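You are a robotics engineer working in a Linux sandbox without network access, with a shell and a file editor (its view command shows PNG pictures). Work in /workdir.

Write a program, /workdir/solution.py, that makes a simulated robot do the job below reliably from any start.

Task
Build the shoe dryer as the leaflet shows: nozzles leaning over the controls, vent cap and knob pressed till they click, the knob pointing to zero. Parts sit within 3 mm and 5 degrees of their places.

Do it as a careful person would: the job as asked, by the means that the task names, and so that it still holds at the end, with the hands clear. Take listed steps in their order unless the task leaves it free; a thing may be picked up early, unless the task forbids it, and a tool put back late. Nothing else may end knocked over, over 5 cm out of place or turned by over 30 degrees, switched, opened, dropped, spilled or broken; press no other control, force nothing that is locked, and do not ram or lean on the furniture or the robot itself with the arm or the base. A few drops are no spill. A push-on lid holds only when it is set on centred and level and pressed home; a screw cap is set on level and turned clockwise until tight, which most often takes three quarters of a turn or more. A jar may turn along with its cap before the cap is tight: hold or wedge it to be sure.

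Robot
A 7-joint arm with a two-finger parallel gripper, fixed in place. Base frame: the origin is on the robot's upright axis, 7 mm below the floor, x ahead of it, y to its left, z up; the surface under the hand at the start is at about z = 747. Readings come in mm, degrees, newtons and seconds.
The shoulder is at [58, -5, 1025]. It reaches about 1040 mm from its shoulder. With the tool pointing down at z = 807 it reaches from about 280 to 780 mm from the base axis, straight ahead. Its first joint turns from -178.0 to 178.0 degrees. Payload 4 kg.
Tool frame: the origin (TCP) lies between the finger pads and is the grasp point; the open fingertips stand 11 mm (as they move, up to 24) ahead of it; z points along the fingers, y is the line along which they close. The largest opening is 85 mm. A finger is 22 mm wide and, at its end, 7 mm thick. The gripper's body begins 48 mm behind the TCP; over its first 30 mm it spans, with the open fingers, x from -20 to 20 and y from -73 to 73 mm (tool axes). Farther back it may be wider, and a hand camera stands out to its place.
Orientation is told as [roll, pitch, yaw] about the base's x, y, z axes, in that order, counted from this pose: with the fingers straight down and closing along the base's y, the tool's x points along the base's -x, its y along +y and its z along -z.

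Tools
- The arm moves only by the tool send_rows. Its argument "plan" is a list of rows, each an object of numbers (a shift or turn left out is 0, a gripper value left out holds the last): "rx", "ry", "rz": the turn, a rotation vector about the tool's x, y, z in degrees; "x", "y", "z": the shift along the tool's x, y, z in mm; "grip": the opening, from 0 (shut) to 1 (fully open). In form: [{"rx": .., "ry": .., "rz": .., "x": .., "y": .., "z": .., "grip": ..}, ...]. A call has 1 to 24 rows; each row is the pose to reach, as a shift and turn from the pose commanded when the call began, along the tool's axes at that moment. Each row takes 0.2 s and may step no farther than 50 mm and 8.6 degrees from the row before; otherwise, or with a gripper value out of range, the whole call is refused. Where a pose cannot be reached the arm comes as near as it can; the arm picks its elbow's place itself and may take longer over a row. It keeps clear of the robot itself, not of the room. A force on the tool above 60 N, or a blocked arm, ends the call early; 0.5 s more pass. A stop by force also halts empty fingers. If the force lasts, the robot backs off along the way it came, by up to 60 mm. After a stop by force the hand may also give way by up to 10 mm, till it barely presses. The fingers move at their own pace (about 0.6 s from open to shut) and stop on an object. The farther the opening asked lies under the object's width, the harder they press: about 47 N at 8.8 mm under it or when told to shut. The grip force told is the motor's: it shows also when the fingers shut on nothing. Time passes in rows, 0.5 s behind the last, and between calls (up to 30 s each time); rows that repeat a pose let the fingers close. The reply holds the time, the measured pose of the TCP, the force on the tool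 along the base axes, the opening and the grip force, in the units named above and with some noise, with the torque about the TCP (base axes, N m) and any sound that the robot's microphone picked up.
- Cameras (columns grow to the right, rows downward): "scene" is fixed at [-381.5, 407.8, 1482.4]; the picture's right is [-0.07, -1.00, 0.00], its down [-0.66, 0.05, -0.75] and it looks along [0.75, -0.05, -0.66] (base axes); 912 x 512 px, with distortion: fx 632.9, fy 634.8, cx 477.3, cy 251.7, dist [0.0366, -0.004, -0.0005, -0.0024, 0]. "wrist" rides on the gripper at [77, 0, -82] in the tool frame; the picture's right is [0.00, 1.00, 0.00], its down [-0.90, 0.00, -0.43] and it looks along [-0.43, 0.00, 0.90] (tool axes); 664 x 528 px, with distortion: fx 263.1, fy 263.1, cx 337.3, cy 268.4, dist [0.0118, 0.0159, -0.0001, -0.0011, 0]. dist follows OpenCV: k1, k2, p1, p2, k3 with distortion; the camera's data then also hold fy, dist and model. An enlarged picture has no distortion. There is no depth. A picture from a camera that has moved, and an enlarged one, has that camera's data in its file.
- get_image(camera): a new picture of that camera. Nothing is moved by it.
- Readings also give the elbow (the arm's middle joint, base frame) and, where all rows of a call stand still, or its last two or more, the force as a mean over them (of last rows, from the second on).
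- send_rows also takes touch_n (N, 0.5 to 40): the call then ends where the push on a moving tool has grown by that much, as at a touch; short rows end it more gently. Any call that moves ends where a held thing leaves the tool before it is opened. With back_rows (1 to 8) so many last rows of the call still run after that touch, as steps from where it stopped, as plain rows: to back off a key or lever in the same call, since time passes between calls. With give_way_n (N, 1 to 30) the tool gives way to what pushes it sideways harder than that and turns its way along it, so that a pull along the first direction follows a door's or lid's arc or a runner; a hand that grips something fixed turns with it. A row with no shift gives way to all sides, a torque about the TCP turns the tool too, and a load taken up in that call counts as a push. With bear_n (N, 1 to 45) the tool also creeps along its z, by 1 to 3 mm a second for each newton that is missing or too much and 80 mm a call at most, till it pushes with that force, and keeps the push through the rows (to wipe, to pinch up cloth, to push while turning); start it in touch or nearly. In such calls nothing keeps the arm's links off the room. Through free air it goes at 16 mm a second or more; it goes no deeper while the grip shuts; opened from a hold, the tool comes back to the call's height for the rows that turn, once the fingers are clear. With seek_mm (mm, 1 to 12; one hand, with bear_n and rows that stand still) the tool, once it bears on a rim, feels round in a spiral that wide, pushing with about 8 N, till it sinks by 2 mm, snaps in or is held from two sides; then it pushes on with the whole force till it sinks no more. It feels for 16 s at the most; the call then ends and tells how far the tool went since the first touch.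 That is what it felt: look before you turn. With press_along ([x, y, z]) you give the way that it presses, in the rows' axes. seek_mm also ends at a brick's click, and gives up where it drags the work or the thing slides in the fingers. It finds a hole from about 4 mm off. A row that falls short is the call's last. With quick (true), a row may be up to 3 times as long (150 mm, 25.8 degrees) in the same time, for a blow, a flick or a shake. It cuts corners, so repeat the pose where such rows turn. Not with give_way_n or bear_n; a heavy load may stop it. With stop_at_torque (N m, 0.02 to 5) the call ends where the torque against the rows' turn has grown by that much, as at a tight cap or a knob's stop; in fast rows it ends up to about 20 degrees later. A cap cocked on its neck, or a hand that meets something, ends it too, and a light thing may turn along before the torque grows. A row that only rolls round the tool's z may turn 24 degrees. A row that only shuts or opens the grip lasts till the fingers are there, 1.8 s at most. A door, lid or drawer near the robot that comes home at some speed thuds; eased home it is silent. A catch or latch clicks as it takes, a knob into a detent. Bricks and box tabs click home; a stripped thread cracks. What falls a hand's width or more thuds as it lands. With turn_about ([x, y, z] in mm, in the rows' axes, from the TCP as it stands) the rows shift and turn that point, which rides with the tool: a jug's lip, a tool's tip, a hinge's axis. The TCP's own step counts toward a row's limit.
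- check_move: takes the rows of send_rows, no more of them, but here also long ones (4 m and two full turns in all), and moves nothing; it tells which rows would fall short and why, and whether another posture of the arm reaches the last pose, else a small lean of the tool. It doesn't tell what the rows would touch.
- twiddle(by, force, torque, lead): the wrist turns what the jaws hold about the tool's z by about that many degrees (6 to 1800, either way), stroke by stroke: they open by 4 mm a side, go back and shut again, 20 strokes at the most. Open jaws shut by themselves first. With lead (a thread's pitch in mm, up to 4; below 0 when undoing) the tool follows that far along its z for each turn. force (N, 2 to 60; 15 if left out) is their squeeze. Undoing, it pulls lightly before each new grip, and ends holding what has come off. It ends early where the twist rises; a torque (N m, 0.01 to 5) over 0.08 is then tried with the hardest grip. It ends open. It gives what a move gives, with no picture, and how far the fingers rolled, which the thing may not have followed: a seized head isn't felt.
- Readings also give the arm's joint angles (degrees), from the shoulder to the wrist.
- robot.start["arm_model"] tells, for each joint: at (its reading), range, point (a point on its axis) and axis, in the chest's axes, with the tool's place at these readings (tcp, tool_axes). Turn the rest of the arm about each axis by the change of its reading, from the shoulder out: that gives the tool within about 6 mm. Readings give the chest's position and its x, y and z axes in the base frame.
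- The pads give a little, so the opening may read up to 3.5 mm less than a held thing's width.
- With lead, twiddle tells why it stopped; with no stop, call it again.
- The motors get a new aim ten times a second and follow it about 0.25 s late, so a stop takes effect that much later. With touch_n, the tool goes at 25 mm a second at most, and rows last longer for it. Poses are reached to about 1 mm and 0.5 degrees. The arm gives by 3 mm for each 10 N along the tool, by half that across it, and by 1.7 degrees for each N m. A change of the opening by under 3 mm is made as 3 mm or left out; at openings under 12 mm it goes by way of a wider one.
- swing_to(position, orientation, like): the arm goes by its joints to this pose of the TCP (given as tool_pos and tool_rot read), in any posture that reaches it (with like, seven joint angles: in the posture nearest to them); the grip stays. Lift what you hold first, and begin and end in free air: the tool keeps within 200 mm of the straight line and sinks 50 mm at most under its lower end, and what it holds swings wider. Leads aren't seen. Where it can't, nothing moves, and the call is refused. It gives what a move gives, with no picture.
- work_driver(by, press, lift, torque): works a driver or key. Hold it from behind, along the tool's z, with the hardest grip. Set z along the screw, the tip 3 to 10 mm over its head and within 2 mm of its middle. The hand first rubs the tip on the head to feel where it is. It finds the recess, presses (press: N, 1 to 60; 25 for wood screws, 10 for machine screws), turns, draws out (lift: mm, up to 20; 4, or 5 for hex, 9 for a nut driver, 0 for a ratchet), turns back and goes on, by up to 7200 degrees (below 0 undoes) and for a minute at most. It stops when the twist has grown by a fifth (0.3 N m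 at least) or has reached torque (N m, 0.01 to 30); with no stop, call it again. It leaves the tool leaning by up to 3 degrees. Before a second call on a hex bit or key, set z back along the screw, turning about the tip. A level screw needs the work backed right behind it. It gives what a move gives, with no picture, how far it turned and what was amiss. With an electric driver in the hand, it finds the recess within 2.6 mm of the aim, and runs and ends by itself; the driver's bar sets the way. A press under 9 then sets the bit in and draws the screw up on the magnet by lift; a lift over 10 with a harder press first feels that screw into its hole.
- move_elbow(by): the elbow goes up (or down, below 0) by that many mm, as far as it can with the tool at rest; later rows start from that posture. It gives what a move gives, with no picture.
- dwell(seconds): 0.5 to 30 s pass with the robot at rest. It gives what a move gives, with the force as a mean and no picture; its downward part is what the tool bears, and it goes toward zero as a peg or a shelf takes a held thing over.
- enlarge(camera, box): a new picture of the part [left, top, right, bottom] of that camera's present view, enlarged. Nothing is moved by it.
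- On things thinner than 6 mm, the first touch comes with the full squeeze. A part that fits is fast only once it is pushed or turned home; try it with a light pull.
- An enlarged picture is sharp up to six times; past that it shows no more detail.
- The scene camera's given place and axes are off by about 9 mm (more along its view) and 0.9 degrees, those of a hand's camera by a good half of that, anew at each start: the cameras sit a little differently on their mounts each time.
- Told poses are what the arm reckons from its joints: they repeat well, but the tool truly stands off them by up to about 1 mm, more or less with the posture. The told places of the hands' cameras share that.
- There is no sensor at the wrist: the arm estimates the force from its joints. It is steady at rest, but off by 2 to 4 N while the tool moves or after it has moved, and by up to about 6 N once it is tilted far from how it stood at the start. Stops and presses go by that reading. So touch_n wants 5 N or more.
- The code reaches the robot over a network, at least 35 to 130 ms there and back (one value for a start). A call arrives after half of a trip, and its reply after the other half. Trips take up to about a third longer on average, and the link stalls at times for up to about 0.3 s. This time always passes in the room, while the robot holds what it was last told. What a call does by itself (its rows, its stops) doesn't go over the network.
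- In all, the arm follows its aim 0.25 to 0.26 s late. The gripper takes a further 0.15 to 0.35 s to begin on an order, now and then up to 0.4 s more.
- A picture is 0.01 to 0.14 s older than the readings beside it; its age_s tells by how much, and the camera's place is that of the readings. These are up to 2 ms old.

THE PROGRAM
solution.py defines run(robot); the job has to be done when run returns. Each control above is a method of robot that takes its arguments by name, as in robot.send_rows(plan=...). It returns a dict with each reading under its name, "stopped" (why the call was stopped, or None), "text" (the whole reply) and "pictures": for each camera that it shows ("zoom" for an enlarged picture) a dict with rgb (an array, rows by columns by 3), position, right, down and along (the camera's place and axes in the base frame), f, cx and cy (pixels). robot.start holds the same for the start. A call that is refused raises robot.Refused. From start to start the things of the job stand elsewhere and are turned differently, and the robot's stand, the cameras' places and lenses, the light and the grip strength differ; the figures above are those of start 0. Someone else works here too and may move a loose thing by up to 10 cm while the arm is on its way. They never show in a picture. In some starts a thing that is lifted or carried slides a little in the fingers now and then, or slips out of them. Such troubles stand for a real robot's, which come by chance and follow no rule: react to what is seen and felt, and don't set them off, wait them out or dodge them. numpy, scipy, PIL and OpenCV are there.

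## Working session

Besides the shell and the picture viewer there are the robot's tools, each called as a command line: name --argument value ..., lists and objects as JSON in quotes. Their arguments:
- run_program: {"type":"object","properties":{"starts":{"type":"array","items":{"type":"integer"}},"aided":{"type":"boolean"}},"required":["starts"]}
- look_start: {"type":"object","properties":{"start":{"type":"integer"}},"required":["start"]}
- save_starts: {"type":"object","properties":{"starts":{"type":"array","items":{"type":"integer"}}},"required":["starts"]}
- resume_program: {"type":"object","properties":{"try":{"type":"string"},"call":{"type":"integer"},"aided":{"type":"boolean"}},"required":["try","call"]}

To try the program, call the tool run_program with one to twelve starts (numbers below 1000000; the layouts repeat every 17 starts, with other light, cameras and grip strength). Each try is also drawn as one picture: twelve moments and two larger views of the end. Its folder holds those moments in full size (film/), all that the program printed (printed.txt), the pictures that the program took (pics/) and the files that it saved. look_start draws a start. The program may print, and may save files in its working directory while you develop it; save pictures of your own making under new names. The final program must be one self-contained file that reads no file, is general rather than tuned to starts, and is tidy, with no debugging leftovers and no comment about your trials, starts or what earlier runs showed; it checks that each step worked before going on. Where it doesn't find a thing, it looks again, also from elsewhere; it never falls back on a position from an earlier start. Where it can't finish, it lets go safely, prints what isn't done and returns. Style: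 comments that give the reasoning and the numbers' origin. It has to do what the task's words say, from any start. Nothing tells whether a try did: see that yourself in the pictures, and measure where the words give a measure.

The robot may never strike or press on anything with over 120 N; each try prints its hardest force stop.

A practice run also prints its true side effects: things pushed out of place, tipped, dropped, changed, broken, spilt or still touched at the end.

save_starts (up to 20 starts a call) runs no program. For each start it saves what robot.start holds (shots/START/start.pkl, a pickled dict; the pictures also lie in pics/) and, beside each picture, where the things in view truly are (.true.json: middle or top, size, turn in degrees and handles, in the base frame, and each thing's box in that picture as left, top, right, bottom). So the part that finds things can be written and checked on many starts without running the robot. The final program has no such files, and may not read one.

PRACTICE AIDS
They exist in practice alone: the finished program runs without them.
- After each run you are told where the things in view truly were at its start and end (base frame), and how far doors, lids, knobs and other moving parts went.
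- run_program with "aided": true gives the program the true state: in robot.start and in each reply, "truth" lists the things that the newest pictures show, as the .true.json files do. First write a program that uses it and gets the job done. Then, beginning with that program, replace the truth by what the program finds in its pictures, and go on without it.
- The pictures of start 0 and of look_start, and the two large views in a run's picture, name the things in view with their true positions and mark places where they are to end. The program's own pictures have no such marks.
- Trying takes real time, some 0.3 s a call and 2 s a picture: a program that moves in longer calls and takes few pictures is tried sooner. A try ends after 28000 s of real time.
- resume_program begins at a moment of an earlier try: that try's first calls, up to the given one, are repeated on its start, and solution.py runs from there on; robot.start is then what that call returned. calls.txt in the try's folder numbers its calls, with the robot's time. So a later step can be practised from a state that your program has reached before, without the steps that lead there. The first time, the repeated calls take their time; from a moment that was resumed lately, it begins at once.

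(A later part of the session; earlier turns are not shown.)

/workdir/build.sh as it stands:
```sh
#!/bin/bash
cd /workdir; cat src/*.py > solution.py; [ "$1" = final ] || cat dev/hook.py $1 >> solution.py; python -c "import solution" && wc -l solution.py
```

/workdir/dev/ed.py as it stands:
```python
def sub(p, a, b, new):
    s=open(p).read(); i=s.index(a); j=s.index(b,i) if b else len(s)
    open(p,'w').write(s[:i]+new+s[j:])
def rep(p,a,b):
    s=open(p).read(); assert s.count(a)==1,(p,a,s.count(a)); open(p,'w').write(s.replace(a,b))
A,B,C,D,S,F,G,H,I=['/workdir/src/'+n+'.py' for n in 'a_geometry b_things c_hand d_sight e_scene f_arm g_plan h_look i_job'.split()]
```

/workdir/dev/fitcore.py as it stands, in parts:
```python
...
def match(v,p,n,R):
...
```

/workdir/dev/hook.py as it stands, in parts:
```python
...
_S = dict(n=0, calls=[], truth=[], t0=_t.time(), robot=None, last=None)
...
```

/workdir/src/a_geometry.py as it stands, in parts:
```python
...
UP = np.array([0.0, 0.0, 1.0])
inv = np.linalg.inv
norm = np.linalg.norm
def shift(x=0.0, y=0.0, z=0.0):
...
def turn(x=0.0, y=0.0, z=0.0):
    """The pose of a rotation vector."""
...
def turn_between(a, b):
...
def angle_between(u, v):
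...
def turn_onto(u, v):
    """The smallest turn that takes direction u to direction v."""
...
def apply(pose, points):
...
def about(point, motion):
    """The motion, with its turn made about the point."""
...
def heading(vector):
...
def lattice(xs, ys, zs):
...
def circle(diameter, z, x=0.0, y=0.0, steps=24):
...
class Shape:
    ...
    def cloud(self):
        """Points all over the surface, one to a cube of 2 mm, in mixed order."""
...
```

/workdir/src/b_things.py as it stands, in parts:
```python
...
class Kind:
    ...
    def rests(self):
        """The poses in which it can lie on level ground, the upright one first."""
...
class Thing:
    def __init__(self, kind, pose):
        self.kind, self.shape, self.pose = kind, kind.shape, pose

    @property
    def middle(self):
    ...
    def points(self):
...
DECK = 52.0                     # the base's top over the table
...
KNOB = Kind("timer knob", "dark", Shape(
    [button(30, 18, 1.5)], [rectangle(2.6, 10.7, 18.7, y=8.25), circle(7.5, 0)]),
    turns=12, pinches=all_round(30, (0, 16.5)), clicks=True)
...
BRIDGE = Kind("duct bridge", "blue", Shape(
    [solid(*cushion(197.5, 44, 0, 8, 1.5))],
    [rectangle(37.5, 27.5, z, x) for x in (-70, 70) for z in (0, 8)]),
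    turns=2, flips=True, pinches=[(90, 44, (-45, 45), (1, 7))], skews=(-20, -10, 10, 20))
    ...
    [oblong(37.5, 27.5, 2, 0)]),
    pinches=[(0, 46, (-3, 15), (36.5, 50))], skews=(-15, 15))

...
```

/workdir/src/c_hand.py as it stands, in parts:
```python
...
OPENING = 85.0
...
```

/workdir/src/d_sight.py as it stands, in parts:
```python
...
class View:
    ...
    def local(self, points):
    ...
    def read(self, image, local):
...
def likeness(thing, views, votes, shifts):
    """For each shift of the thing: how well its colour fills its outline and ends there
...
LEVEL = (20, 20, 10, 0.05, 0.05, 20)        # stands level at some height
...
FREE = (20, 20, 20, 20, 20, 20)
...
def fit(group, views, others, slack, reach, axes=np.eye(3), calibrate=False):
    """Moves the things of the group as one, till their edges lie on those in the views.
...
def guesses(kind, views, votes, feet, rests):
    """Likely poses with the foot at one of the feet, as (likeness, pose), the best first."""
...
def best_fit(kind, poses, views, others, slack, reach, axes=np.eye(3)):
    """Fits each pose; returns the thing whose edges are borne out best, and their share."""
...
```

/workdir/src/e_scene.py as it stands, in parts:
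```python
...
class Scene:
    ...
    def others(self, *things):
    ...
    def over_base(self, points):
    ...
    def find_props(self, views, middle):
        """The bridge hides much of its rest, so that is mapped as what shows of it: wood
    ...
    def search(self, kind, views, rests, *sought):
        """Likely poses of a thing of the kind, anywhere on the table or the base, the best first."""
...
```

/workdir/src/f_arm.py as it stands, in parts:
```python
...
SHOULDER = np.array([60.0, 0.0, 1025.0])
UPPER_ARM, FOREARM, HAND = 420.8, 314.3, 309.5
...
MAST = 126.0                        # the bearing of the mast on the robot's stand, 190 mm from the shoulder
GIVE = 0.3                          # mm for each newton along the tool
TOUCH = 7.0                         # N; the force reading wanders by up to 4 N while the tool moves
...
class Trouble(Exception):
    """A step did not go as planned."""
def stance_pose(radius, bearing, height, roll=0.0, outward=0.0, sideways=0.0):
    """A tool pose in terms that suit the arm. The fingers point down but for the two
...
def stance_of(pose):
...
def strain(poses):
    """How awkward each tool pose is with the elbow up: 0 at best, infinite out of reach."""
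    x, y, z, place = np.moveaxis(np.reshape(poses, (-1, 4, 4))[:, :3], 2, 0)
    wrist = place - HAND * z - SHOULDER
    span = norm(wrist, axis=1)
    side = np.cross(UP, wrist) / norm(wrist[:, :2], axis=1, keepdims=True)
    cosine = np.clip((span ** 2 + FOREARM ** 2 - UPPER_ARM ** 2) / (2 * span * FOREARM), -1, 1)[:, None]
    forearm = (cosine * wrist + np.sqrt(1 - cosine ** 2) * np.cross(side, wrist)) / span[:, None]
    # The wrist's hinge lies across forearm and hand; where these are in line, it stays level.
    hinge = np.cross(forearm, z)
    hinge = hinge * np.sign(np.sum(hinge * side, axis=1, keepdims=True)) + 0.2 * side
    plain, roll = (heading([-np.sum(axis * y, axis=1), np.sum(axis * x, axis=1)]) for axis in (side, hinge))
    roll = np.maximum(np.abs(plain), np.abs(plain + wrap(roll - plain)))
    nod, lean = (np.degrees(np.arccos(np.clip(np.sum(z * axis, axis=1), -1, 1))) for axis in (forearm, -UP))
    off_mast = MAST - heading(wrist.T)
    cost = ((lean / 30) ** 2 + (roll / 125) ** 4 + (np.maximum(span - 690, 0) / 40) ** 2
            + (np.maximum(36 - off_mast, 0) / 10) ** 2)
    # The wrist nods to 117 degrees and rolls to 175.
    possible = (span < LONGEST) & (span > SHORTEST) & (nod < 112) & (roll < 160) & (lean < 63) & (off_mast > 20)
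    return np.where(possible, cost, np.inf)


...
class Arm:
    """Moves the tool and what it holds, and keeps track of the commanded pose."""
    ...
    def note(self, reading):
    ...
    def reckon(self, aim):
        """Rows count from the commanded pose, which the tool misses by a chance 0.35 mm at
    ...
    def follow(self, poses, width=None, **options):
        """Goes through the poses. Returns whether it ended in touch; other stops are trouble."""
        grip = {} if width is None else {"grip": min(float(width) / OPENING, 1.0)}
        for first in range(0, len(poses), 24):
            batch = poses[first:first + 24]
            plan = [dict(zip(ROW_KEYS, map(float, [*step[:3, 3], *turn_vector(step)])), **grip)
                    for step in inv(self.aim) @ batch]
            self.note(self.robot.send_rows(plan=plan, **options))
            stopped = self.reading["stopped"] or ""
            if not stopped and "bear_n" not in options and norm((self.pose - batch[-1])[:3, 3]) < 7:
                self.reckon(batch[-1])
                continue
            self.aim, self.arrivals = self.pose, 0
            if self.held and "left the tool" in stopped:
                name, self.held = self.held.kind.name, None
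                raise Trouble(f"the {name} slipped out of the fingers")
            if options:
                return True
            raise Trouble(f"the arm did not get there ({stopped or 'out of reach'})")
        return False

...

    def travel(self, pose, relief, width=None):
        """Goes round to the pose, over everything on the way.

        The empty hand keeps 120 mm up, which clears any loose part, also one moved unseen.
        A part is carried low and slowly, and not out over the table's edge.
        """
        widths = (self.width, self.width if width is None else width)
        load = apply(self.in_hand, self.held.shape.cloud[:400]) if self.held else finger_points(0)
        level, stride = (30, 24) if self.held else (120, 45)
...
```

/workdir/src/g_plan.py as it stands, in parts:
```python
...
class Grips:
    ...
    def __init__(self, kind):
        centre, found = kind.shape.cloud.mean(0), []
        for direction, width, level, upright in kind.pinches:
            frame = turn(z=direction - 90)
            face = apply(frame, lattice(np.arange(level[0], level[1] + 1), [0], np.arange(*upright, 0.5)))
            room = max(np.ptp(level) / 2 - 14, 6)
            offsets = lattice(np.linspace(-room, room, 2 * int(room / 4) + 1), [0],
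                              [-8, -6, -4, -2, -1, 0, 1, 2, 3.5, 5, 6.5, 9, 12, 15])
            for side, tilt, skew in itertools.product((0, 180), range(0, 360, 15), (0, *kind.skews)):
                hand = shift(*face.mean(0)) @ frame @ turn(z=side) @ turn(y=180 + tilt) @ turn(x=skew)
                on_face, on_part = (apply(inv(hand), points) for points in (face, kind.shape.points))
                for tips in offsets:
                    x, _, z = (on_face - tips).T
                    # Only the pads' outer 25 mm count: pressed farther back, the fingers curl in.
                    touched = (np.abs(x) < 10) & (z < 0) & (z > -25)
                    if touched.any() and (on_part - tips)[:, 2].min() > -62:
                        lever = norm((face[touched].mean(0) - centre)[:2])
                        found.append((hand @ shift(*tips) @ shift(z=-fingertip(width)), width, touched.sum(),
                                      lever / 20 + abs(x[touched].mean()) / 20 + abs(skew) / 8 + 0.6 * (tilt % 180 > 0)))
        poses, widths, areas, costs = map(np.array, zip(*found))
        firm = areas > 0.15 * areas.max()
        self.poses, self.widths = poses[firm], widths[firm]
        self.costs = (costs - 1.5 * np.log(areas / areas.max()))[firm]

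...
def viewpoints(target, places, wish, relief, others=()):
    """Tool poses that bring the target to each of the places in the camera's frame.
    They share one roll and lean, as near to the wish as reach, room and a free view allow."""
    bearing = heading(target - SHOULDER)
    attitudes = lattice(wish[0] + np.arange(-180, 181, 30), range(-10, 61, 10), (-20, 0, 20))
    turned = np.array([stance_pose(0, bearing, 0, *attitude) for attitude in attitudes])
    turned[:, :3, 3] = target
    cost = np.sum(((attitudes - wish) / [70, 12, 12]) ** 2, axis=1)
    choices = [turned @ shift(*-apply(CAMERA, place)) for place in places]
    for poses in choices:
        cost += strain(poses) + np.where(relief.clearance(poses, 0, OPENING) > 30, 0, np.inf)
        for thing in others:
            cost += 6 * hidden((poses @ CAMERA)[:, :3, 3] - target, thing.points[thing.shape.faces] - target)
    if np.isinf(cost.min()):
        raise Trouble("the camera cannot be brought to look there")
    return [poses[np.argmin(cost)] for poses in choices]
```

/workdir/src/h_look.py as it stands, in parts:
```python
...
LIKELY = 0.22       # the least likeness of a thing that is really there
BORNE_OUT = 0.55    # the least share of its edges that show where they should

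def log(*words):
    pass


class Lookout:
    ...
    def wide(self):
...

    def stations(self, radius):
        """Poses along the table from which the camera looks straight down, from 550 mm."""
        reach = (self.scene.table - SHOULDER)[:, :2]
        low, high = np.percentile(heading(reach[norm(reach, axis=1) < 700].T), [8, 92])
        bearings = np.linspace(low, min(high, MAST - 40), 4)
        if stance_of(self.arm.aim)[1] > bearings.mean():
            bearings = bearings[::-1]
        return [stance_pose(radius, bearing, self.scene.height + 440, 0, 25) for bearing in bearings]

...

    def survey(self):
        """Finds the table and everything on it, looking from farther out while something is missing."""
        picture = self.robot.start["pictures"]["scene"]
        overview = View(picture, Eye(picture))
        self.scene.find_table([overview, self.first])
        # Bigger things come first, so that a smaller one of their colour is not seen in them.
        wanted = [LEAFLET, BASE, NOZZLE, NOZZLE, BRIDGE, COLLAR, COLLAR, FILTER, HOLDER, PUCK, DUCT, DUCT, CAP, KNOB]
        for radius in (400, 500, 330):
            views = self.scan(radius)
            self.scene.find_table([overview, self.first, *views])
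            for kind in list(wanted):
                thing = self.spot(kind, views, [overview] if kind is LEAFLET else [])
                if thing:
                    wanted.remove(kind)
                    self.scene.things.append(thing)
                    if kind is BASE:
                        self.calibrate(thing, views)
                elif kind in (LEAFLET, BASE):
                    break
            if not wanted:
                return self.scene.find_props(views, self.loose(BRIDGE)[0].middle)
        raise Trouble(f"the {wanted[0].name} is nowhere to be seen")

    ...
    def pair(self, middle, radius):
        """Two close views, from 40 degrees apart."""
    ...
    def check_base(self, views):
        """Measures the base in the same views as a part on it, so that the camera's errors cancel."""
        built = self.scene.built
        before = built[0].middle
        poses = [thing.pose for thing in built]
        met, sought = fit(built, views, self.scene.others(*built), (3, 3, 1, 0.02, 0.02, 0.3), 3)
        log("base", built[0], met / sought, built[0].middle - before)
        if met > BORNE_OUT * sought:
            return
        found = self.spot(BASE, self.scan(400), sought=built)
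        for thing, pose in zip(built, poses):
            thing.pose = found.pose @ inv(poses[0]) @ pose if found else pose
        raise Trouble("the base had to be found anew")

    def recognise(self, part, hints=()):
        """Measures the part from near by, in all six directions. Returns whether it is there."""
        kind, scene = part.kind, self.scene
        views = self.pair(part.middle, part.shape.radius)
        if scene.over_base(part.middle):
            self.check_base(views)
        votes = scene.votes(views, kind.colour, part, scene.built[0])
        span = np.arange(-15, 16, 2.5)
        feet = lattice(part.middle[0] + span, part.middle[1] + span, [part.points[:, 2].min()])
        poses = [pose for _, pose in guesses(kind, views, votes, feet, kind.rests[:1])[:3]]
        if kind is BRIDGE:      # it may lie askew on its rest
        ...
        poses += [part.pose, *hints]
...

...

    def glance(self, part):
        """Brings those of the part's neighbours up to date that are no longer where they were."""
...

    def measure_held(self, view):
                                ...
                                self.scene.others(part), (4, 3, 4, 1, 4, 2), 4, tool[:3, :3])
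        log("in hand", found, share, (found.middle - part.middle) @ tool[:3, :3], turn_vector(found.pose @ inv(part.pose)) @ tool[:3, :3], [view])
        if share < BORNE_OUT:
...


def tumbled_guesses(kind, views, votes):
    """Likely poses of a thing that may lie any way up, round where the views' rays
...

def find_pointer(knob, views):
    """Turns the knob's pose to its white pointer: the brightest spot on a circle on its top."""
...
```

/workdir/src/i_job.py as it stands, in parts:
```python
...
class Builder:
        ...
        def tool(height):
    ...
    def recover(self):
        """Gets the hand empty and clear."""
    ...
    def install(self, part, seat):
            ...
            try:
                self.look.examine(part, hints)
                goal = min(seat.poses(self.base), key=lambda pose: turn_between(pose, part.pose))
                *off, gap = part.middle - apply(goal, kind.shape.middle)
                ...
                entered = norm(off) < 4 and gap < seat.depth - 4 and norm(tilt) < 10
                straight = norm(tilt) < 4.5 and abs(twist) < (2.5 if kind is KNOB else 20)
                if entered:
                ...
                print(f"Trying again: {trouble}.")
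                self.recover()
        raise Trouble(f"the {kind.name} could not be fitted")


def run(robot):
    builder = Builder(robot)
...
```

View /workdir/pics/m.png

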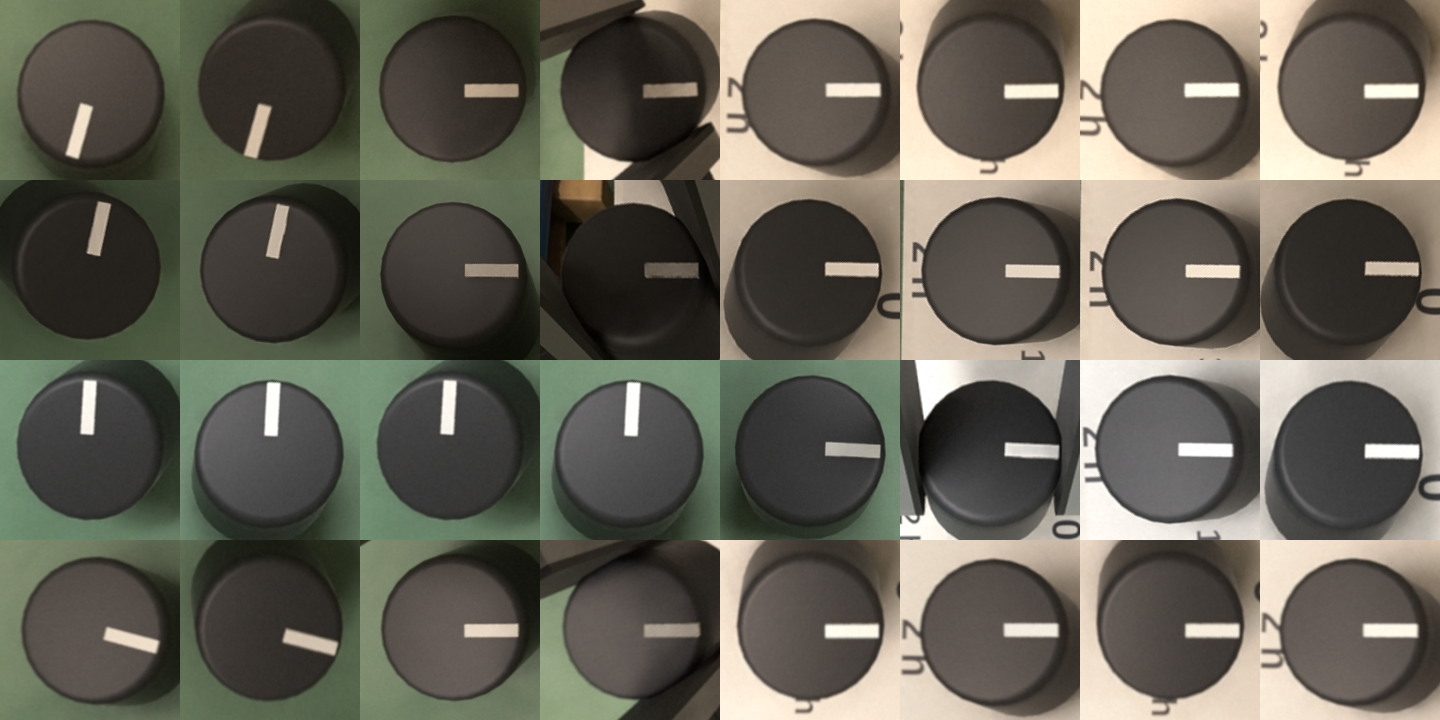

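```bash
cd /workdir && PYTHONPATH=dev python - <<'E'
from ed import *
rep(B,"pinches=[(0, 46, (-3, 15), (36.5, 50))]","pinches=[(0, 46, (-3, 15), (36.5, 50)), (90, 33.5, (-15, 15), (0, 25.5))]")
rep(B,"""        self.kind, self.shape, self.pose = kind, kind.shape, pose
""","""        self.kind, self.shape, self.pose = kind, kind.shape, pose
        self.fallen = False     # it may lie any way up
""")
rep(F,"GIVE = 0.3                          # mm for each newton along the tool","GIVE = 0.6                          # mm that the aim runs ahead of the tool, for each newton it pushes")
rep(F,"""    off_mast = MAST - heading(wrist.T)
""","""    off_mast = MAST - heading(wrist.T)
    # With the elbow right over the shoulder, the arm may turn inside out.
    elbow_out = np.sum((wrist - FOREARM * forearm) * np.cross(side, UP), axis=1)
""")
rep(F,"(np.maximum(36 - off_mast, 0) / 10) ** 2)","(np.maximum(36 - off_mast, 0) / 10) ** 2 + (np.maximum(160 - elbow_out, 0) / 40) ** 2)")
rep(F,"""            if not stopped and "bear_n" not in options and norm((self.pose - batch[-1])[:3, 3]) < 7:
                self.reckon(batch[-1])
                continue
            self.aim, self.arrivals = self.pose, 0
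""","""            if not stopped and "bear_n" not in options and norm((self.pose - batch[-1])[:3, 3]) < (2 if options else 8):
                self.reckon(batch[-1])
                continue
            # A stop brings the aim back to the tool; a push that was too weak for one leaves it ahead.
            pushing = "touch_n" in options and not stopped and self.reading["ft_force"][2] > 4
            self.aim, self.arrivals = batch[-1] if pushing else self.pose, 0
            if "touch_n" in options and not stopped:
                continue
""")
rep(F,"""    def travel(self""","""    def untwist(self):
        \"\"\"Changes to the plain elbow-up posture, with the tool back in the same pose.\"\"\"
        _, bearing, _, roll, _, _ = stance_of(self.pose)
        self.note(self.robot.swing_to(position=self.reading["tool_pos"], orientation=self.reading["tool_rot"],
                                      like=[bearing, 20, 0, 60, 0, 90, roll]))
        self.aim, self.arrivals = self.pose, 1

    def travel(self""")
rep(G,"""            room = max(""","""            bulges = kind.shape.cloud[np.abs(kind.shape.cloud @ frame[:3, 1]) > width / 2 + 1.5]
            room = max(""")
rep(G,"on_face, on_part = (apply(inv(hand), points) for points in (face, kind.shape.points))","on_face, on_part, on_bulges = (apply(inv(hand), points) for points in (face, kind.shape.points, bulges))")
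rep(G,"""                    if touched.any() and (on_part - tips)[:, 2].min() > -62:""","""                    in_the_way = (np.abs(on_bulges[:, 0] - tips[0]) < 11.5) & (on_bulges[:, 2] < tips[2])
                    if touched.any() and not in_the_way.any() and (on_part - tips)[:, 2].min() > -62:""")
rep(G,"range(-10, 61, 10)","range(-20, 61, 10)")
sub(H,"    def stations(self","    def survey(self",'''    def stations(self, lean):
        """Poses along the table from which the camera looks down from over 500 mm.
        At the first of the LEANS it sees from 300 to 900 mm out."""
        reach = (self.scene.table - SHOULDER)[:, :2]
        low, high = np.percentile(heading(reach[norm(reach, axis=1) < 700].T), [8, 92])
        bearings = np.linspace(low, min(high, MAST - 40), 4)
        if stance_of(self.arm.aim)[1] > bearings.mean():
            bearings = bearings[::-1]
        radius = 455 + HAND * np.sin(np.radians(lean))
        return [stance_pose(radius, bearing, self.scene.height + 430, 0, lean) for bearing in bearings]

    def scan(self, lean):
        views, relief = [], self.relief()
        for station in self.stations(lean):
            self.arm.travel(station, relief, None if self.arm.held else OPENING)
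            views.append(self.wide())
        return views

    def mend_posture(self):
        """An arm that has turned inside out would soon meet its stops; it is righted high over the table."""
        if abs(self.arm.reading["joint angles"][2]) > 90:
            self.arm.travel(self.stations(0)[1], self.relief())
            self.arm.untwist()

''')
rep(H,"""        for radius in (400, 500, 330):
            views = self.scan(radius)""","""        for lean in LEANS:
            views = self.scan(lean)""")
rep(H,"self.scan(400)","self.scan(LEANS[0])")
rep(H,"""

def log(""","""LEANS = (12, 25, 0)  # of the hand, for scans along the table's middle, far side and near side


def log(""")
sub(H,"    def recognise(self","    def glance(self",'''    def recognise(self, part, hints=(), aimed=False):
        """Measures the part from near by, in all six directions. Returns whether it is there."""
        kind, scene = part.kind, self.scene
        views = self.pair(part.middle, part.shape.radius)
        if scene.over_base(part.middle):
            self.check_base(views)
        votes = scene.votes(views, kind.colour, part, scene.built[0])
        span = np.arange(-15, 16, 2.5)
        feet = lattice(part.middle[0] + span, part.middle[1] + span, [part.points[:, 2].min()])
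        poses = [pose for _, pose in guesses(kind, views, votes, feet, kind.rests[:1])[:3]]
        if kind is BRIDGE:      # it may lie askew on its rest
            poses += [poses[0] @ about(kind.shape.middle, shift(z=9) @ turn(x=roll)) for roll in (-26, 0, 26)]
        found, share = best_fit(kind, [*poses, part.pose, *hints], views, scene.others(part), FREE, 6)
        if part.fallen or share < 0.7:
            found, share = best_fit(kind, [found.pose, *tumbled_guesses(kind, views, votes)],
                                    views, scene.others(part), FREE, 6)
            flips = [about(kind.shape.middle, turn(*axis)) for axis in 180 * np.eye(4, 3)]
            found, share = best_fit(kind, found.pose @ flips, views, scene.others(part), FREE, 4)
        alike = likeness(found, views, votes, np.zeros((1, 3)))[0][0]
        log("recognise", found, share, alike, part.fallen, views)
        if not aimed and alike > LIKELY and norm(found.middle - part.middle) > 35:
            part.pose = found.pose      # it was at the pictures' edge
            return self.recognise(part, aimed=True)
        if share < BORNE_OUT or alike < LIKELY:
            return False
        part.pose, part.fallen = found.pose, False
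        self.settle(part, views)
        if kind is BRIDGE and not scene.over_base(part.middle):
            scene.find_props([*views, self.wide()], part.middle)
        return True

    def settle(self, part, views):
        """A part that stands within the fit's error of level does stand level."""
        up = part.pose[:3, 2] * np.sign(part.pose[2, 2])
        if angle_between(up, UP) < np.degrees(4.0 / part.shape.radius):
            part.pose = about(part.middle, turn_onto(up, UP)) @ part.pose
            fit([part], views, self.scene.others(part), LEVEL, 2)
            find_pointer(part, views)

    def examine(self, part, hints=()):
        """Measures the part; if it is not where it was, looks round, and then all along the table."""
        last_seen = part.pose
        if self.recognise(part, hints):
            return
        for lean in (None, *LEANS):
            views = [self.wide()] if lean is None else self.scan(lean)
            found = self.scene.search(part.kind, views, part.kind.rests, part, self.scene.built[0])
            tried = []
            for score, pose in found:
                if score > LIKELY and len(tried) < 3 and all(norm(pose[:3, 3] - at) > 50 for at in tried):
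                    tried.append(pose[:3, 3])
                    part.pose = pose
                    log("candidate", part, score, views)
                    if self.recognise(part):
                        return
        part.pose = last_seen
        raise Trouble(f"the {part.kind.name} is nowhere to be seen")

''')
rep(H,"""        log("in hand", found""","""        if turn_between(found.pose, part.pose) < np.degrees(1.2 / part.shape.radius):     # within the fit's error
            found.pose = shift(*found.middle - part.middle) @ part.pose
            fit([found], [view], self.scene.others(part), (4, 3, 4, 0.05, 0.05, 0.5), 2, tool[:3, :3])
        find_pointer(found, [view])
        log("in hand", found""")
sub(H,"def find_pointer(",None,'''def find_pointer(part, views):
    """Turns a knob's pose to its white pointer: first to the brightest spot on a circle
    on its top, then along the pointer's own middle line, which is good to half a degree."""
    def light(view, points):
        return view.read(view.tone, view.local(apply(part.pose, points))).sum(1)

    if part.kind is KNOB:
        ring = circle(17, 18.7, steps=120)
        around = sum(np.roll(light(view, ring), k) for view in views for k in range(-2, 3))
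        part.pose = part.pose @ turn(z=heading(ring[np.argmax(around)]) - 90)
        xs, ys, slopes = np.arange(-4, 4.01, 0.05), np.arange(4.5, 12.1, 0.5), []
        for view in views:
            strip = light(view, lattice(xs, ys, [18.7])).reshape(len(xs), -1)
            white = np.clip((strip - strip.min(0)) / (np.ptp(strip, axis=0) + 1e-6), 0.501, 0.9) - 0.5
            slopes.append(np.polyfit(ys, xs @ white / white.sum(0), 1)[0])
        part.pose = part.pose @ turn(z=-np.degrees(np.arctan(np.mean(slopes))))
''')
rep(F,"""                name, self.held = self.held.kind.name, None
                raise Trouble(f"the {name} slipped out of the fingers")""","""                part, self.held = self.held, None
                part.fallen = True
                raise Trouble(f"the {part.kind.name} slipped out of the fingers")""")
rep(I,"""                self.look.examine(part, hints)
""","""                self.look.mend_posture()
                self.look.examine(part, hints)
""")
rep(I,"""                self.recover()
""","""                self.recover()
                if part.fallen:
                    ground = self.scene.height + DECK * self.scene.over_base(part.middle)
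                    part.pose = shift(z=ground - part.points[:, 2].min()) @ part.pose
""")
rep(I,"(2.5 if kind is KNOB else 20)","(2 if kind is KNOB else 20)")
E
cat > dev/drops.py <<'E'

# ---- dev: drop parts on purpose to exercise the recovery ----
_follow = Arm.follow
_D = dict(rng=None, done=set(), p=0.4)
def _follow2(s, poses, width=None, **o):
    if _D['rng'] is None: _D['rng'] = np.random.default_rng(int(_t.time()*1000) % 100000 + int(np.asarray(s.robot.start['pictures']['wrist']['rgb']).sum()))
    if s.held and not o and len(poses) > 8 and id(s.held) not in _D['done']:
        _D['done'].add(id(s.held))
        if _D['rng'].random() < _D['p']:
            k = _D['rng'].integers(2, len(poses) - 2)
            _follow(s, poses[:k]); part, s.held = s.held, None
            _follow(s, poses[k:k + 3], s.width + 14)
            part.fallen = True
            raise Trouble(f"the {part.kind.name} DROPPED")
    return _follow(s, poses, width, **o)
Arm.follow = _follow2
_install = Builder.install
def _install2(s, part, seat):
    try: _install(s, part, seat)
    except Trouble as t: log('FAILED', t, part)
Builder.install = _install2
_plan = plan_move
def plan_move(part, seats, relief, **k):
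    try: return _plan(part, seats, relief, **k)
    except Trouble:
        sc = relief.scene; _S['np'] = _S.get('np', 0) + 1
        _p.dump(dict(things=[(t.kind.name, t.pose) for t in sc.things], part=sc.things.index(part), built=[sc.things.index(t) for t in sc.built], seats=seats, height=sc.height, sides=sc.sides, table=sc.table, props=sc.props), open(f"noroom{len(_S['calls'])}.pkl", 'wb'))
        raise
print = lambda *a, _p0=print, **k: _p0(*a, **k) if 'file' in k else None
E
./build.sh dev/drops.py; cat dev/t4.py; cd dev; time python t4.py 0 1 2 5 9 2>&1 | cut -c1-400
```

```text
1587 solution.py
from mod import *
for s in map(int,sys.argv[1:]):
    T={}
    for f in glob.glob(f'/workdir/shots/{s}/pics/*.true.json'):
        t=json.load(open(f));t=t if isinstance(t,list) else t['things']
        for x in t:
            if x['name'] in KINDS: T[(x['name'],*x['centre'])]=x
    sc=Scene();sc.things=[true_thing(t) for t in T.values()];base=[t for t in sc.things if t.kind is BASE][0];sc.height=base.pose[2,3]
    P=pickle.load(open(f'/workdir/shots/{s}/start.pkl','rb'))['pictures'];sc.find_table([View(P['scene'],Eye(P['scene'])),wview(P['wrist'],Eye(P['wrist']))])
    done=[];print('==',s,len(sc.things))
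    for seat in SEATS:
        c=[t for t in sc.things if t.kind is seat.kind and t not in done]
        if not c: continue
        p=c[0];t0=time.time();g,w,goal,last=plan_move(p,seat.poses(base),Relief(sc,p))
        if not last or abs(g[2,2])<.99: print(f'{p.kind.name:12s}',w,last,stance_of(p.pose@g).round()[[0,3,4,5]],stance_of(goal@g).round()[[0,3,4,5]],apply(g,[0,0,fingertip(w)]).round(1),round(time.time()-t0,1))
        p.pose=seat.poses(base)[0];done.append(p)
== 0 12
vent cap     44 True [580. -11.  15.  -3.] [468. -14.  15.  -4.] [-0.4  0.3  5.3] 0.8
timer knob   30 True [728. -26.  14.  -6.] [452.  26.  13.   7.] [-0.5  0.8  4.6] 0.6
== 1 12
vent cap     44 True [772. -11.  15.  -3.] [662.  44.  11.  10.] [-0.   6.7  5.4] 0.2
timer knob   30 True [617.  79.   3.  15.] [737. -47.  10. -11.] [ 0.5 -0.8  4.6] 0.1
drip collar  58 True [725.   0.  15.   0.] [578. -82.   2. -15.] [-0.   0.9  5.4] 0.0
air duct     33.5 True [820. -40.  23. -19.] [712.   7.  30.   4.] [ 6.3 -0.  49.4] 0.0
nozzle       46.0 True [615.  87. -15.   1.] [715. -82.  15.   2.] [ 3.1 -6.  31.4] 0.1
== 2 12
timer knob   30 True [732.  54.   9.  12.] [513. -90.  -0. -15.] [ 0.9 -0.   4.6] 0.1
drip collar  48 True [840. -16.  29.  -8.] [606.  76.   7.  29.] [-5.6  0.   8. ] 0.0
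== 5 11
cedar puck   34 True [771.   3.  15.   1.] [533.  -7.  15.  -2.] [ 2.1 -3.7 18.1] 0.3
vent cap     44 True [849.  -3.  30.  -1.] [530.  23.  28.  12.] [3.1 5.4 8.5] 0.2
== 9 12
vent cap     44 True [855.  -6.  30.  -3.] [583.  23.  28.  12.] [ 3.1 -5.4  8.5] 0.1
nozzle       46.0 True [751.  25.  14.   6.] [498. -71.   5. -14.] [ 0.  -8.3 34.3] 0.1
real	0m13.900s
user	0m21.750s
sys	0m0.775s
```

run_program --starts '[3,5,7,9,10,12]' --aided true

```text
start 3: the program ran to its end; ended at 2199 s after 1035 calls; force stops 0; side effects: none; picture: runs/011_start3/film.png
truly, at the start (base frame, mm): dryer base middle [340.0, 432.0, 785.0], turned -34.0 degrees; drip collar middle [165.0, 527.0, 748.0], turned 68.0 degrees; air duct middle [57.0, 409.0, 793.0], turned 4.0 degrees; nozzle middle [1.0, 503.0, 777.0], turned -44.0 degrees; drip collar middle [476.0, 211.0, 748.0], turned -43.0 degrees; air duct middle [546.0, 350.0, 793.0], turned 138.0 degrees; nozzle middle [548.0, 134.0, 777.0], turned 146.0 degrees; duct bridge middle [214.0, 345.0, 757.0], turned -27.0 degrees; air filter middle [55.0, 620.0, 769.0], turned -33.0 degrees; cedar puck middle [631.0, 315.0, 752.0], turned 72.0 degrees; vent cap middle [434.0, 550.0, 749.0], turned 101.0 degrees
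truly, at the end (base frame, mm): dryer base middle [340.0, 432.0, 785.0], turned -34.0 degrees; drip collar middle [301.0, 498.0, 800.0], turned -33.0 degrees; air duct middle [198.0, 511.0, 766.0], turned -56.0 degrees; nozzle middle [-91.0, 565.0, 768.0], turned -60.0 degrees; drip collar middle [417.0, 420.0, 800.0], turned -34.0 degrees; air duct middle [417.0, 420.0, 859.0], turned 146.0 degrees; nozzle middle [412.0, 412.0, 922.0], turned -33.0 degrees; duct bridge middle [246.0, 377.0, 752.0], turned -33.0 degrees; air filter middle [182.0, 500.0, 745.0], turned 14.0 degrees; cedar puck middle [318.0, 399.0, 792.0], turned 145.0 degrees; vent cap middle [351.0, 450.0, 801.0], turned -166.0 degrees; timer knob middle [382.0, 351.0, 803.0], turned -34.0 degrees

start 5: the program ran to its end; ended at 2005 s after 959 calls; force stops 0; side effects: sd nozzle1 on the floor; picture: runs/011_start5/film.png
truly, at the start (base frame, mm): dryer base middle [560.0, 283.0, 775.0], turned -67.0 degrees; drip collar middle [285.0, 390.0, 738.0], turned -45.0 degrees; nozzle middle [314.0, 519.0, 767.0], turned -70.0 degrees; drip collar middle [711.0, 141.0, 738.0], turned 39.0 degrees; air duct middle [665.0, 44.0, 783.0], turned -130.0 degrees; nozzle middle [591.0, -22.0, 767.0], turned 32.0 degrees; duct bridge middle [381.0, 243.0, 745.0], turned -59.0 degrees; air filter middle [376.0, 593.0, 759.0], turned -58.0 degrees; cedar puck middle [807.0, 197.0, 742.0], turned 78.0 degrees; vent cap middle [902.0, 142.0, 739.0], turned -53.0 degrees; timer knob middle [445.0, 525.0, 740.0], turned -14.0 degrees
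truly, at the end (base frame, mm): dryer base middle [560.0, 283.0, 775.0], turned -67.0 degrees; drip collar middle [618.0, 231.0, 790.0], turned -67.0 degrees; air duct middle [562.0, 360.0, 849.0], turned 113.0 degrees; nozzle middle [249.0, 555.0, 758.0], turned -121.0 degrees; drip collar middle [563.0, 360.0, 790.0], turned 113.0 degrees; air duct middle [617.0, 232.0, 849.0], turned -67.0 degrees; nozzle middle [397.0, -86.0, 18.0], turned -55.0 degrees; duct bridge middle [362.0, 232.0, 735.0], turned -58.0 degrees; air filter middle [488.0, 337.0, 777.0], turned -67.0 degrees; vent cap middle [524.0, 268.0, 791.0], turned 52.0 degrees; timer knob middle [551.0, 192.0, 793.0], turned -67.0 degrees

start 7: the program ran to its end; ended at 343 s after 192 calls; force stops 0; side effects: none; picture: runs/011_start7/film.png
truly, at the start (base frame, mm): dryer base middle [509.0, 368.0, 775.0], turned 63.0 degrees; drip collar middle [323.0, 549.0, 738.0], turned -142.0 degrees; air duct middle [194.0, 415.0, 783.0], turned -45.0 degrees; nozzle middle [308.0, 663.0, 767.0], turned 55.0 degrees; drip collar middle [584.0, 181.0, 738.0], turned -41.0 degrees; air duct middle [315.0, 371.0, 783.0], turned -175.0 degrees; nozzle middle [644.0, 286.0, 767.0], turned -80.0 degrees; duct bridge middle [338.0, 248.0, 747.0], turned -32.0 degrees; air filter middle [120.0, 577.0, 759.0], turned -31.0 degrees; cedar puck middle [724.0, 113.0, 742.0], turned -173.0 degrees; vent cap middle [729.0, 333.0, 739.0], turned 47.0 degrees; timer knob middle [44.0, 507.0, 740.0], turned -45.0 degrees
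truly, at the end (base frame, mm): dryer base middle [509.0, 368.0, 775.0], turned 63.0 degrees; drip collar middle [323.0, 549.0, 738.0], turned -142.0 degrees; air duct middle [194.0, 415.0, 783.0], turned -45.0 degrees; nozzle middle [308.0, 663.0, 767.0], turned 55.0 degrees; drip collar middle [584.0, 181.0, 738.0], turned -41.0 degrees; air duct middle [315.0, 371.0, 783.0], turned -175.0 degrees; nozzle middle [645.0, 281.0, 767.0], turned -76.0 degrees; duct bridge middle [338.0, 248.0, 747.0], turned -32.0 degrees; air filter middle [514.0, 278.0, 777.0], turned -117.0 degrees; cedar puck middle [544.0, 350.0, 782.0], turned -177.0 degrees; vent cap middle [427.0, 459.0, 739.0], turned 127.0 degrees; timer knob middle [44.0, 507.0, 740.0], turned -45.0 degrees

start 9: the program ran to its end; ended at 1147 s after 532 calls; force stops 0; side effects: none; picture: runs/011_start9/film.png
truly, at the start (base frame, mm): dryer base middle [438.0, 431.0, 789.0], turned 68.0 degrees; drip collar middle [348.0, 589.0, 752.0], turned 179.0 degrees; air duct middle [262.0, 453.0, 797.0], turned -54.0 degrees; nozzle middle [180.0, 748.0, 781.0], turned -164.0 degrees; drip collar middle [531.0, 134.0, 752.0], turned 56.0 degrees; air duct middle [572.0, 317.0, 797.0], turned -95.0 degrees; nozzle middle [656.0, 304.0, 781.0], turned 138.0 degrees; duct bridge middle [342.0, 242.0, 761.0], turned -34.0 degrees; air filter middle [146.0, 560.0, 773.0], turned -34.0 degrees; cedar puck middle [675.0, 172.0, 756.0], turned 121.0 degrees; vent cap middle [766.0, 491.0, 753.0], turned 89.0 degrees; timer knob middle [172.0, 351.0, 754.0], turned -116.0 degrees
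truly, at the end (base frame, mm): dryer base middle [438.0, 426.0, 789.0], turned 66.0 degrees; drip collar middle [380.0, 375.0, 803.0], turned -114.0 degrees; air duct middle [380.0, 375.0, 863.0], turned -113.0 degrees; nozzle middle [447.0, 500.0, 929.0], turned 66.0 degrees; drip collar middle [438.0, 504.0, 803.0], turned 66.0 degrees; air duct middle [438.0, 503.0, 863.0], turned -114.0 degrees; nozzle middle [389.0, 371.0, 929.0], turned 66.0 degrees; duct bridge middle [410.0, 439.0, 889.0], turned 66.0 degrees; air filter middle [449.0, 336.0, 791.0], turned -114.0 degrees; vent cap middle [475.0, 410.0, 805.0], turned 108.0 degrees; timer knob middle [511.0, 481.0, 806.0], turned 66.0 degrees; leaflet middle [546.0, 694.0, 877.0], turned -29.0 degrees

start 10: the program ran to its end; ended at 1117 s after 498 calls; force stops 0; side effects: none; picture: runs/011_start10/film.png
truly, at the start (base frame, mm): dryer base middle [476.0, 458.0, 786.0], turned -130.0 degrees; drip collar middle [375.0, 653.0, 749.0], turned -99.0 degrees; air duct middle [197.0, 529.0, 794.0], turned -165.0 degrees; nozzle middle [129.0, 609.0, 778.0], turned -145.0 degrees; drip collar middle [598.0, 285.0, 749.0], turned -109.0 degrees; air duct middle [489.0, 135.0, 794.0], turned -108.0 degrees; nozzle middle [571.0, 11.0, 778.0], turned 86.0 degrees; duct bridge middle [347.0, 228.0, 753.0], turned -50.0 degrees; air filter middle [266.0, 624.0, 770.0], turned -51.0 degrees; cedar puck middle [786.0, 240.0, 753.0], turned -152.0 degrees; vent cap middle [659.0, 85.0, 750.0], turned 39.0 degrees; timer knob middle [160.0, 670.0, 751.0], turned 87.0 degrees
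truly, at the end (base frame, mm): dryer base middle [477.0, 458.0, 786.0], turned -131.0 degrees; drip collar middle [455.0, 384.0, 800.0], turned -131.0 degrees; air duct middle [547.0, 491.0, 860.0], turned -131.0 degrees; nozzle middle [540.0, 497.0, 926.0], turned -129.0 degrees; drip collar middle [547.0, 490.0, 800.0], turned 49.0 degrees; air duct middle [455.0, 384.0, 860.0], turned -130.0 degrees; nozzle middle [591.0, 234.0, 769.0], turned 118.0 degrees; duct bridge middle [501.0, 438.0, 886.0], turned 49.0 degrees; vent cap middle [446.0, 484.0, 802.0], turned 120.0 degrees; timer knob middle [391.0, 426.0, 803.0], turned -131.0 degrees; leaflet middle [788.0, 533.0, 874.0], turned -54.0 degrees

start 12: the program ran to its end; ended at 1328 s after 626 calls; force stops 0; side effects: none; picture: runs/011_start12/film.png
truly, at the start (base frame, mm): dryer base middle [577.0, 82.0, 789.0], turned -83.0 degrees; drip collar middle [639.0, 404.0, 752.0], turned -57.0 degrees; air duct middle [723.0, -2.0, 798.0], turned -172.0 degrees; nozzle middle [398.0, 506.0, 781.0], turned -56.0 degrees; drip collar middle [757.0, -179.0, 752.0], turned 47.0 degrees; air duct middle [707.0, -78.0, 798.0], turned -119.0 degrees; nozzle middle [470.0, -68.0, 781.0], turned -149.0 degrees; duct bridge middle [411.0, 118.0, 761.0], turned -78.0 degrees; air filter middle [511.0, 423.0, 773.0], turned -80.0 degrees; cedar puck middle [499.0, -170.0, 756.0], turned 16.0 degrees; vent cap middle [716.0, 123.0, 754.0], turned -64.0 degrees; timer knob middle [605.0, 286.0, 754.0], turned -143.0 degrees
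truly, at the end (base frame, mm): dryer base middle [582.0, 82.0, 789.0], turned -83.0 degrees; drip collar middle [605.0, 156.0, 804.0], turned 98.0 degrees; air duct middle [606.0, 156.0, 863.0], turned -83.0 degrees; nozzle middle [620.0, -211.0, 772.0], turned 180.0 degrees; drip collar middle [622.0, 16.0, 804.0], turned 97.0 degrees; air duct middle [623.0, 17.0, 864.0], turned -83.0 degrees; nozzle middle [597.0, 154.0, 926.0], turned -83.0 degrees; duct bridge middle [574.0, 98.0, 817.0], turned -83.0 degrees; air filter middle [527.0, 155.0, 791.0], turned -83.0 degrees; vent cap middle [543.0, 78.0, 806.0], turned 65.0 degrees
```

```bash
cd /workdir && cat > dev/tr.py <<'E'
import glob,sys,re,itertools
for f in sorted(glob.glob(f'/workdir/runs/{sys.argv[1]}*/log.txt')):
    L=[]
    for l in open(f):
        m=re.match(r'\[(\d+) .*?\](#\d+)? (TROUBLE|FAILED|CRASH|REFUSED|seek|glance: gone|nudge) (.*)',l)
        if m:
            t=m[4].replace('the ','');t=t[-150:] if m[3]=='CRASH' else t.split('@')[0][:60] if m[3]!='seek' else t[:4]
            L.append((m[1],('' if m[3]=='TROUBLE' else m[3]+' ')+t))
    o=[]
    for k,g in itertools.groupby(L,key=lambda x:x[1]):
        g=list(g);o.append(f"{g[0][0]} {k}"+(f" x{len(g)}" if len(g)>1 else ''))
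    print('==',f.split('/')[-2],'; '.join(o))
E
python dev/tr.py 011
```

```text
== 011_start10 31 air filter DROPPED; 150 arm did not get there (out of reach); 151 FAILED arm did not get there (out of reach) timer knob; 163 drip collar DROPPED; 339 nozzle DROPPED; 498 FAILED nozzle could not be fitted nozzle
== 011_start12 51 cedar puck DROPPED; 85 vent cap DROPPED; 132 timer knob DROPPED; 147 hand has no room to take timer knob x11; 208 FAILED timer knob could not be fitted timer knob; 220 drip collar DROPPED; 340 duct bridge DROPPED; 351 fingers did not close on duct bridge x3; 379 hand has no room to take duct bridge; 390 fingers did not close on duct bridge; 396 hand has no room to take duct bridge x2; 413 fingers did not close on duct bridge; 419 hand has no room to take duct bridge x3; 432 FAILED duct bridge could not be fitted duct bridge; 466 nozzle DROPPED; 626 FAILED nozzle could not be fitted nozzle
== 011_start3 30 air filter DROPPED; 83 air filter is nowhere to be seen x3; 221 fingers did not close on air filter; 227 glance: gone drip collar; 231 hand has no room to take air filter x7; 268 FAILED air filter could not be fitted air filter; 280 cedar puck slipped out of fingers; 332 vent cap DROPPED; 346 camera cannot be brought to look there x4; 422 base had to be found anew x2; 455 camera cannot be brought to look there x2; 517 hand has no room to take vent cap x2; 530 arm did not get there (out of reach); 531 FAILED vent cap could not be fitted vent cap; 544 timer knob DROPPED; 554 camera cannot be brought to look there; 653 air duct DROPPED; 663 hand has no room to take air duct x11; 724 FAILED air duct could not be fitted air duct; 757 duct bridge slipped out of fingers; 764 hand has no room to take duct bridge x11; 835 FAILED duct bridge could not be fitted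 duct bridge; 1011 FAILED nozzle could not be fitted nozzle
== 011_start5 69 vent cap is no longer where it was; 86 vent cap DROPPED; 112 seek 11.8; 118 seek 11.3; 124 seek 11.6; 124 vent cap does not go in; 153 seek 11.3; 159 seek 11.1; 165 seek 11.4; 165 vent cap does not go in; 193 seek 9.27; 196 vent cap has shifted too far in fingers; 224 seek 3.94; 315 drip collar DROPPED x2; 431 fingers did not close on duct bridge; 432 FAILED arm did not get there (out of reach) duct bridge; 444 nozzle DROPPED; 605 FAILED nozzle could not be fitted nozzle; 618 nozzle DROPPED; 648 nozzle is nowhere to be seen x11; 959 FAILED nozzle could not be fitted nozzle
== 011_start7 32 air filter DROPPED; 61 cedar puck is no longer where it was; 78 cedar puck DROPPED; 112 vent cap DROPPED; 174 arm did not get there (out of reach); 175 FAILED arm did not get there (out of reach) vent cap; 176 arm did not get there (out of reach); 178 FAILED arm did not get there (out of reach) timer knob; 179 arm did not get there (out of reach); 180 FAILED arm did not get there (out of reach) drip collar; 181 arm did not get there (out of reach); 182 FAILED arm did not get there (out of reach) drip collar; 183 arm did not get there (out of reach); 184 FAILED arm did not get there (out of reach) air duct; 185 arm did not get there (out of reach); 186 FAILED arm did not get there (out of reach) air duct; 187 arm did not get there (out of reach); 188 FAILED arm did not get there (out of reach) duct bridge; 189 arm did not get there (out of reach); 190 FAILED arm did not get there (out of reach) nozzle; 191 arm did not get there (out of reach); 192 FAILED arm did not get there (out of reach) nozzle
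== 011_start9 52 cedar puck DROPPED; 129 seek 4.84; 144 base had to be found anew; 172 arm did not get there (out of reach); 173 FAILED arm did not get there (out of reach) timer knob; 185 drip collar DROPPED x2; 260 air duct DROPPED; 277 air duct is no longer where it was x2; 363 air duct DROPPED; 443 duct bridge DROPPED; 482 nozzle DROPPED
```

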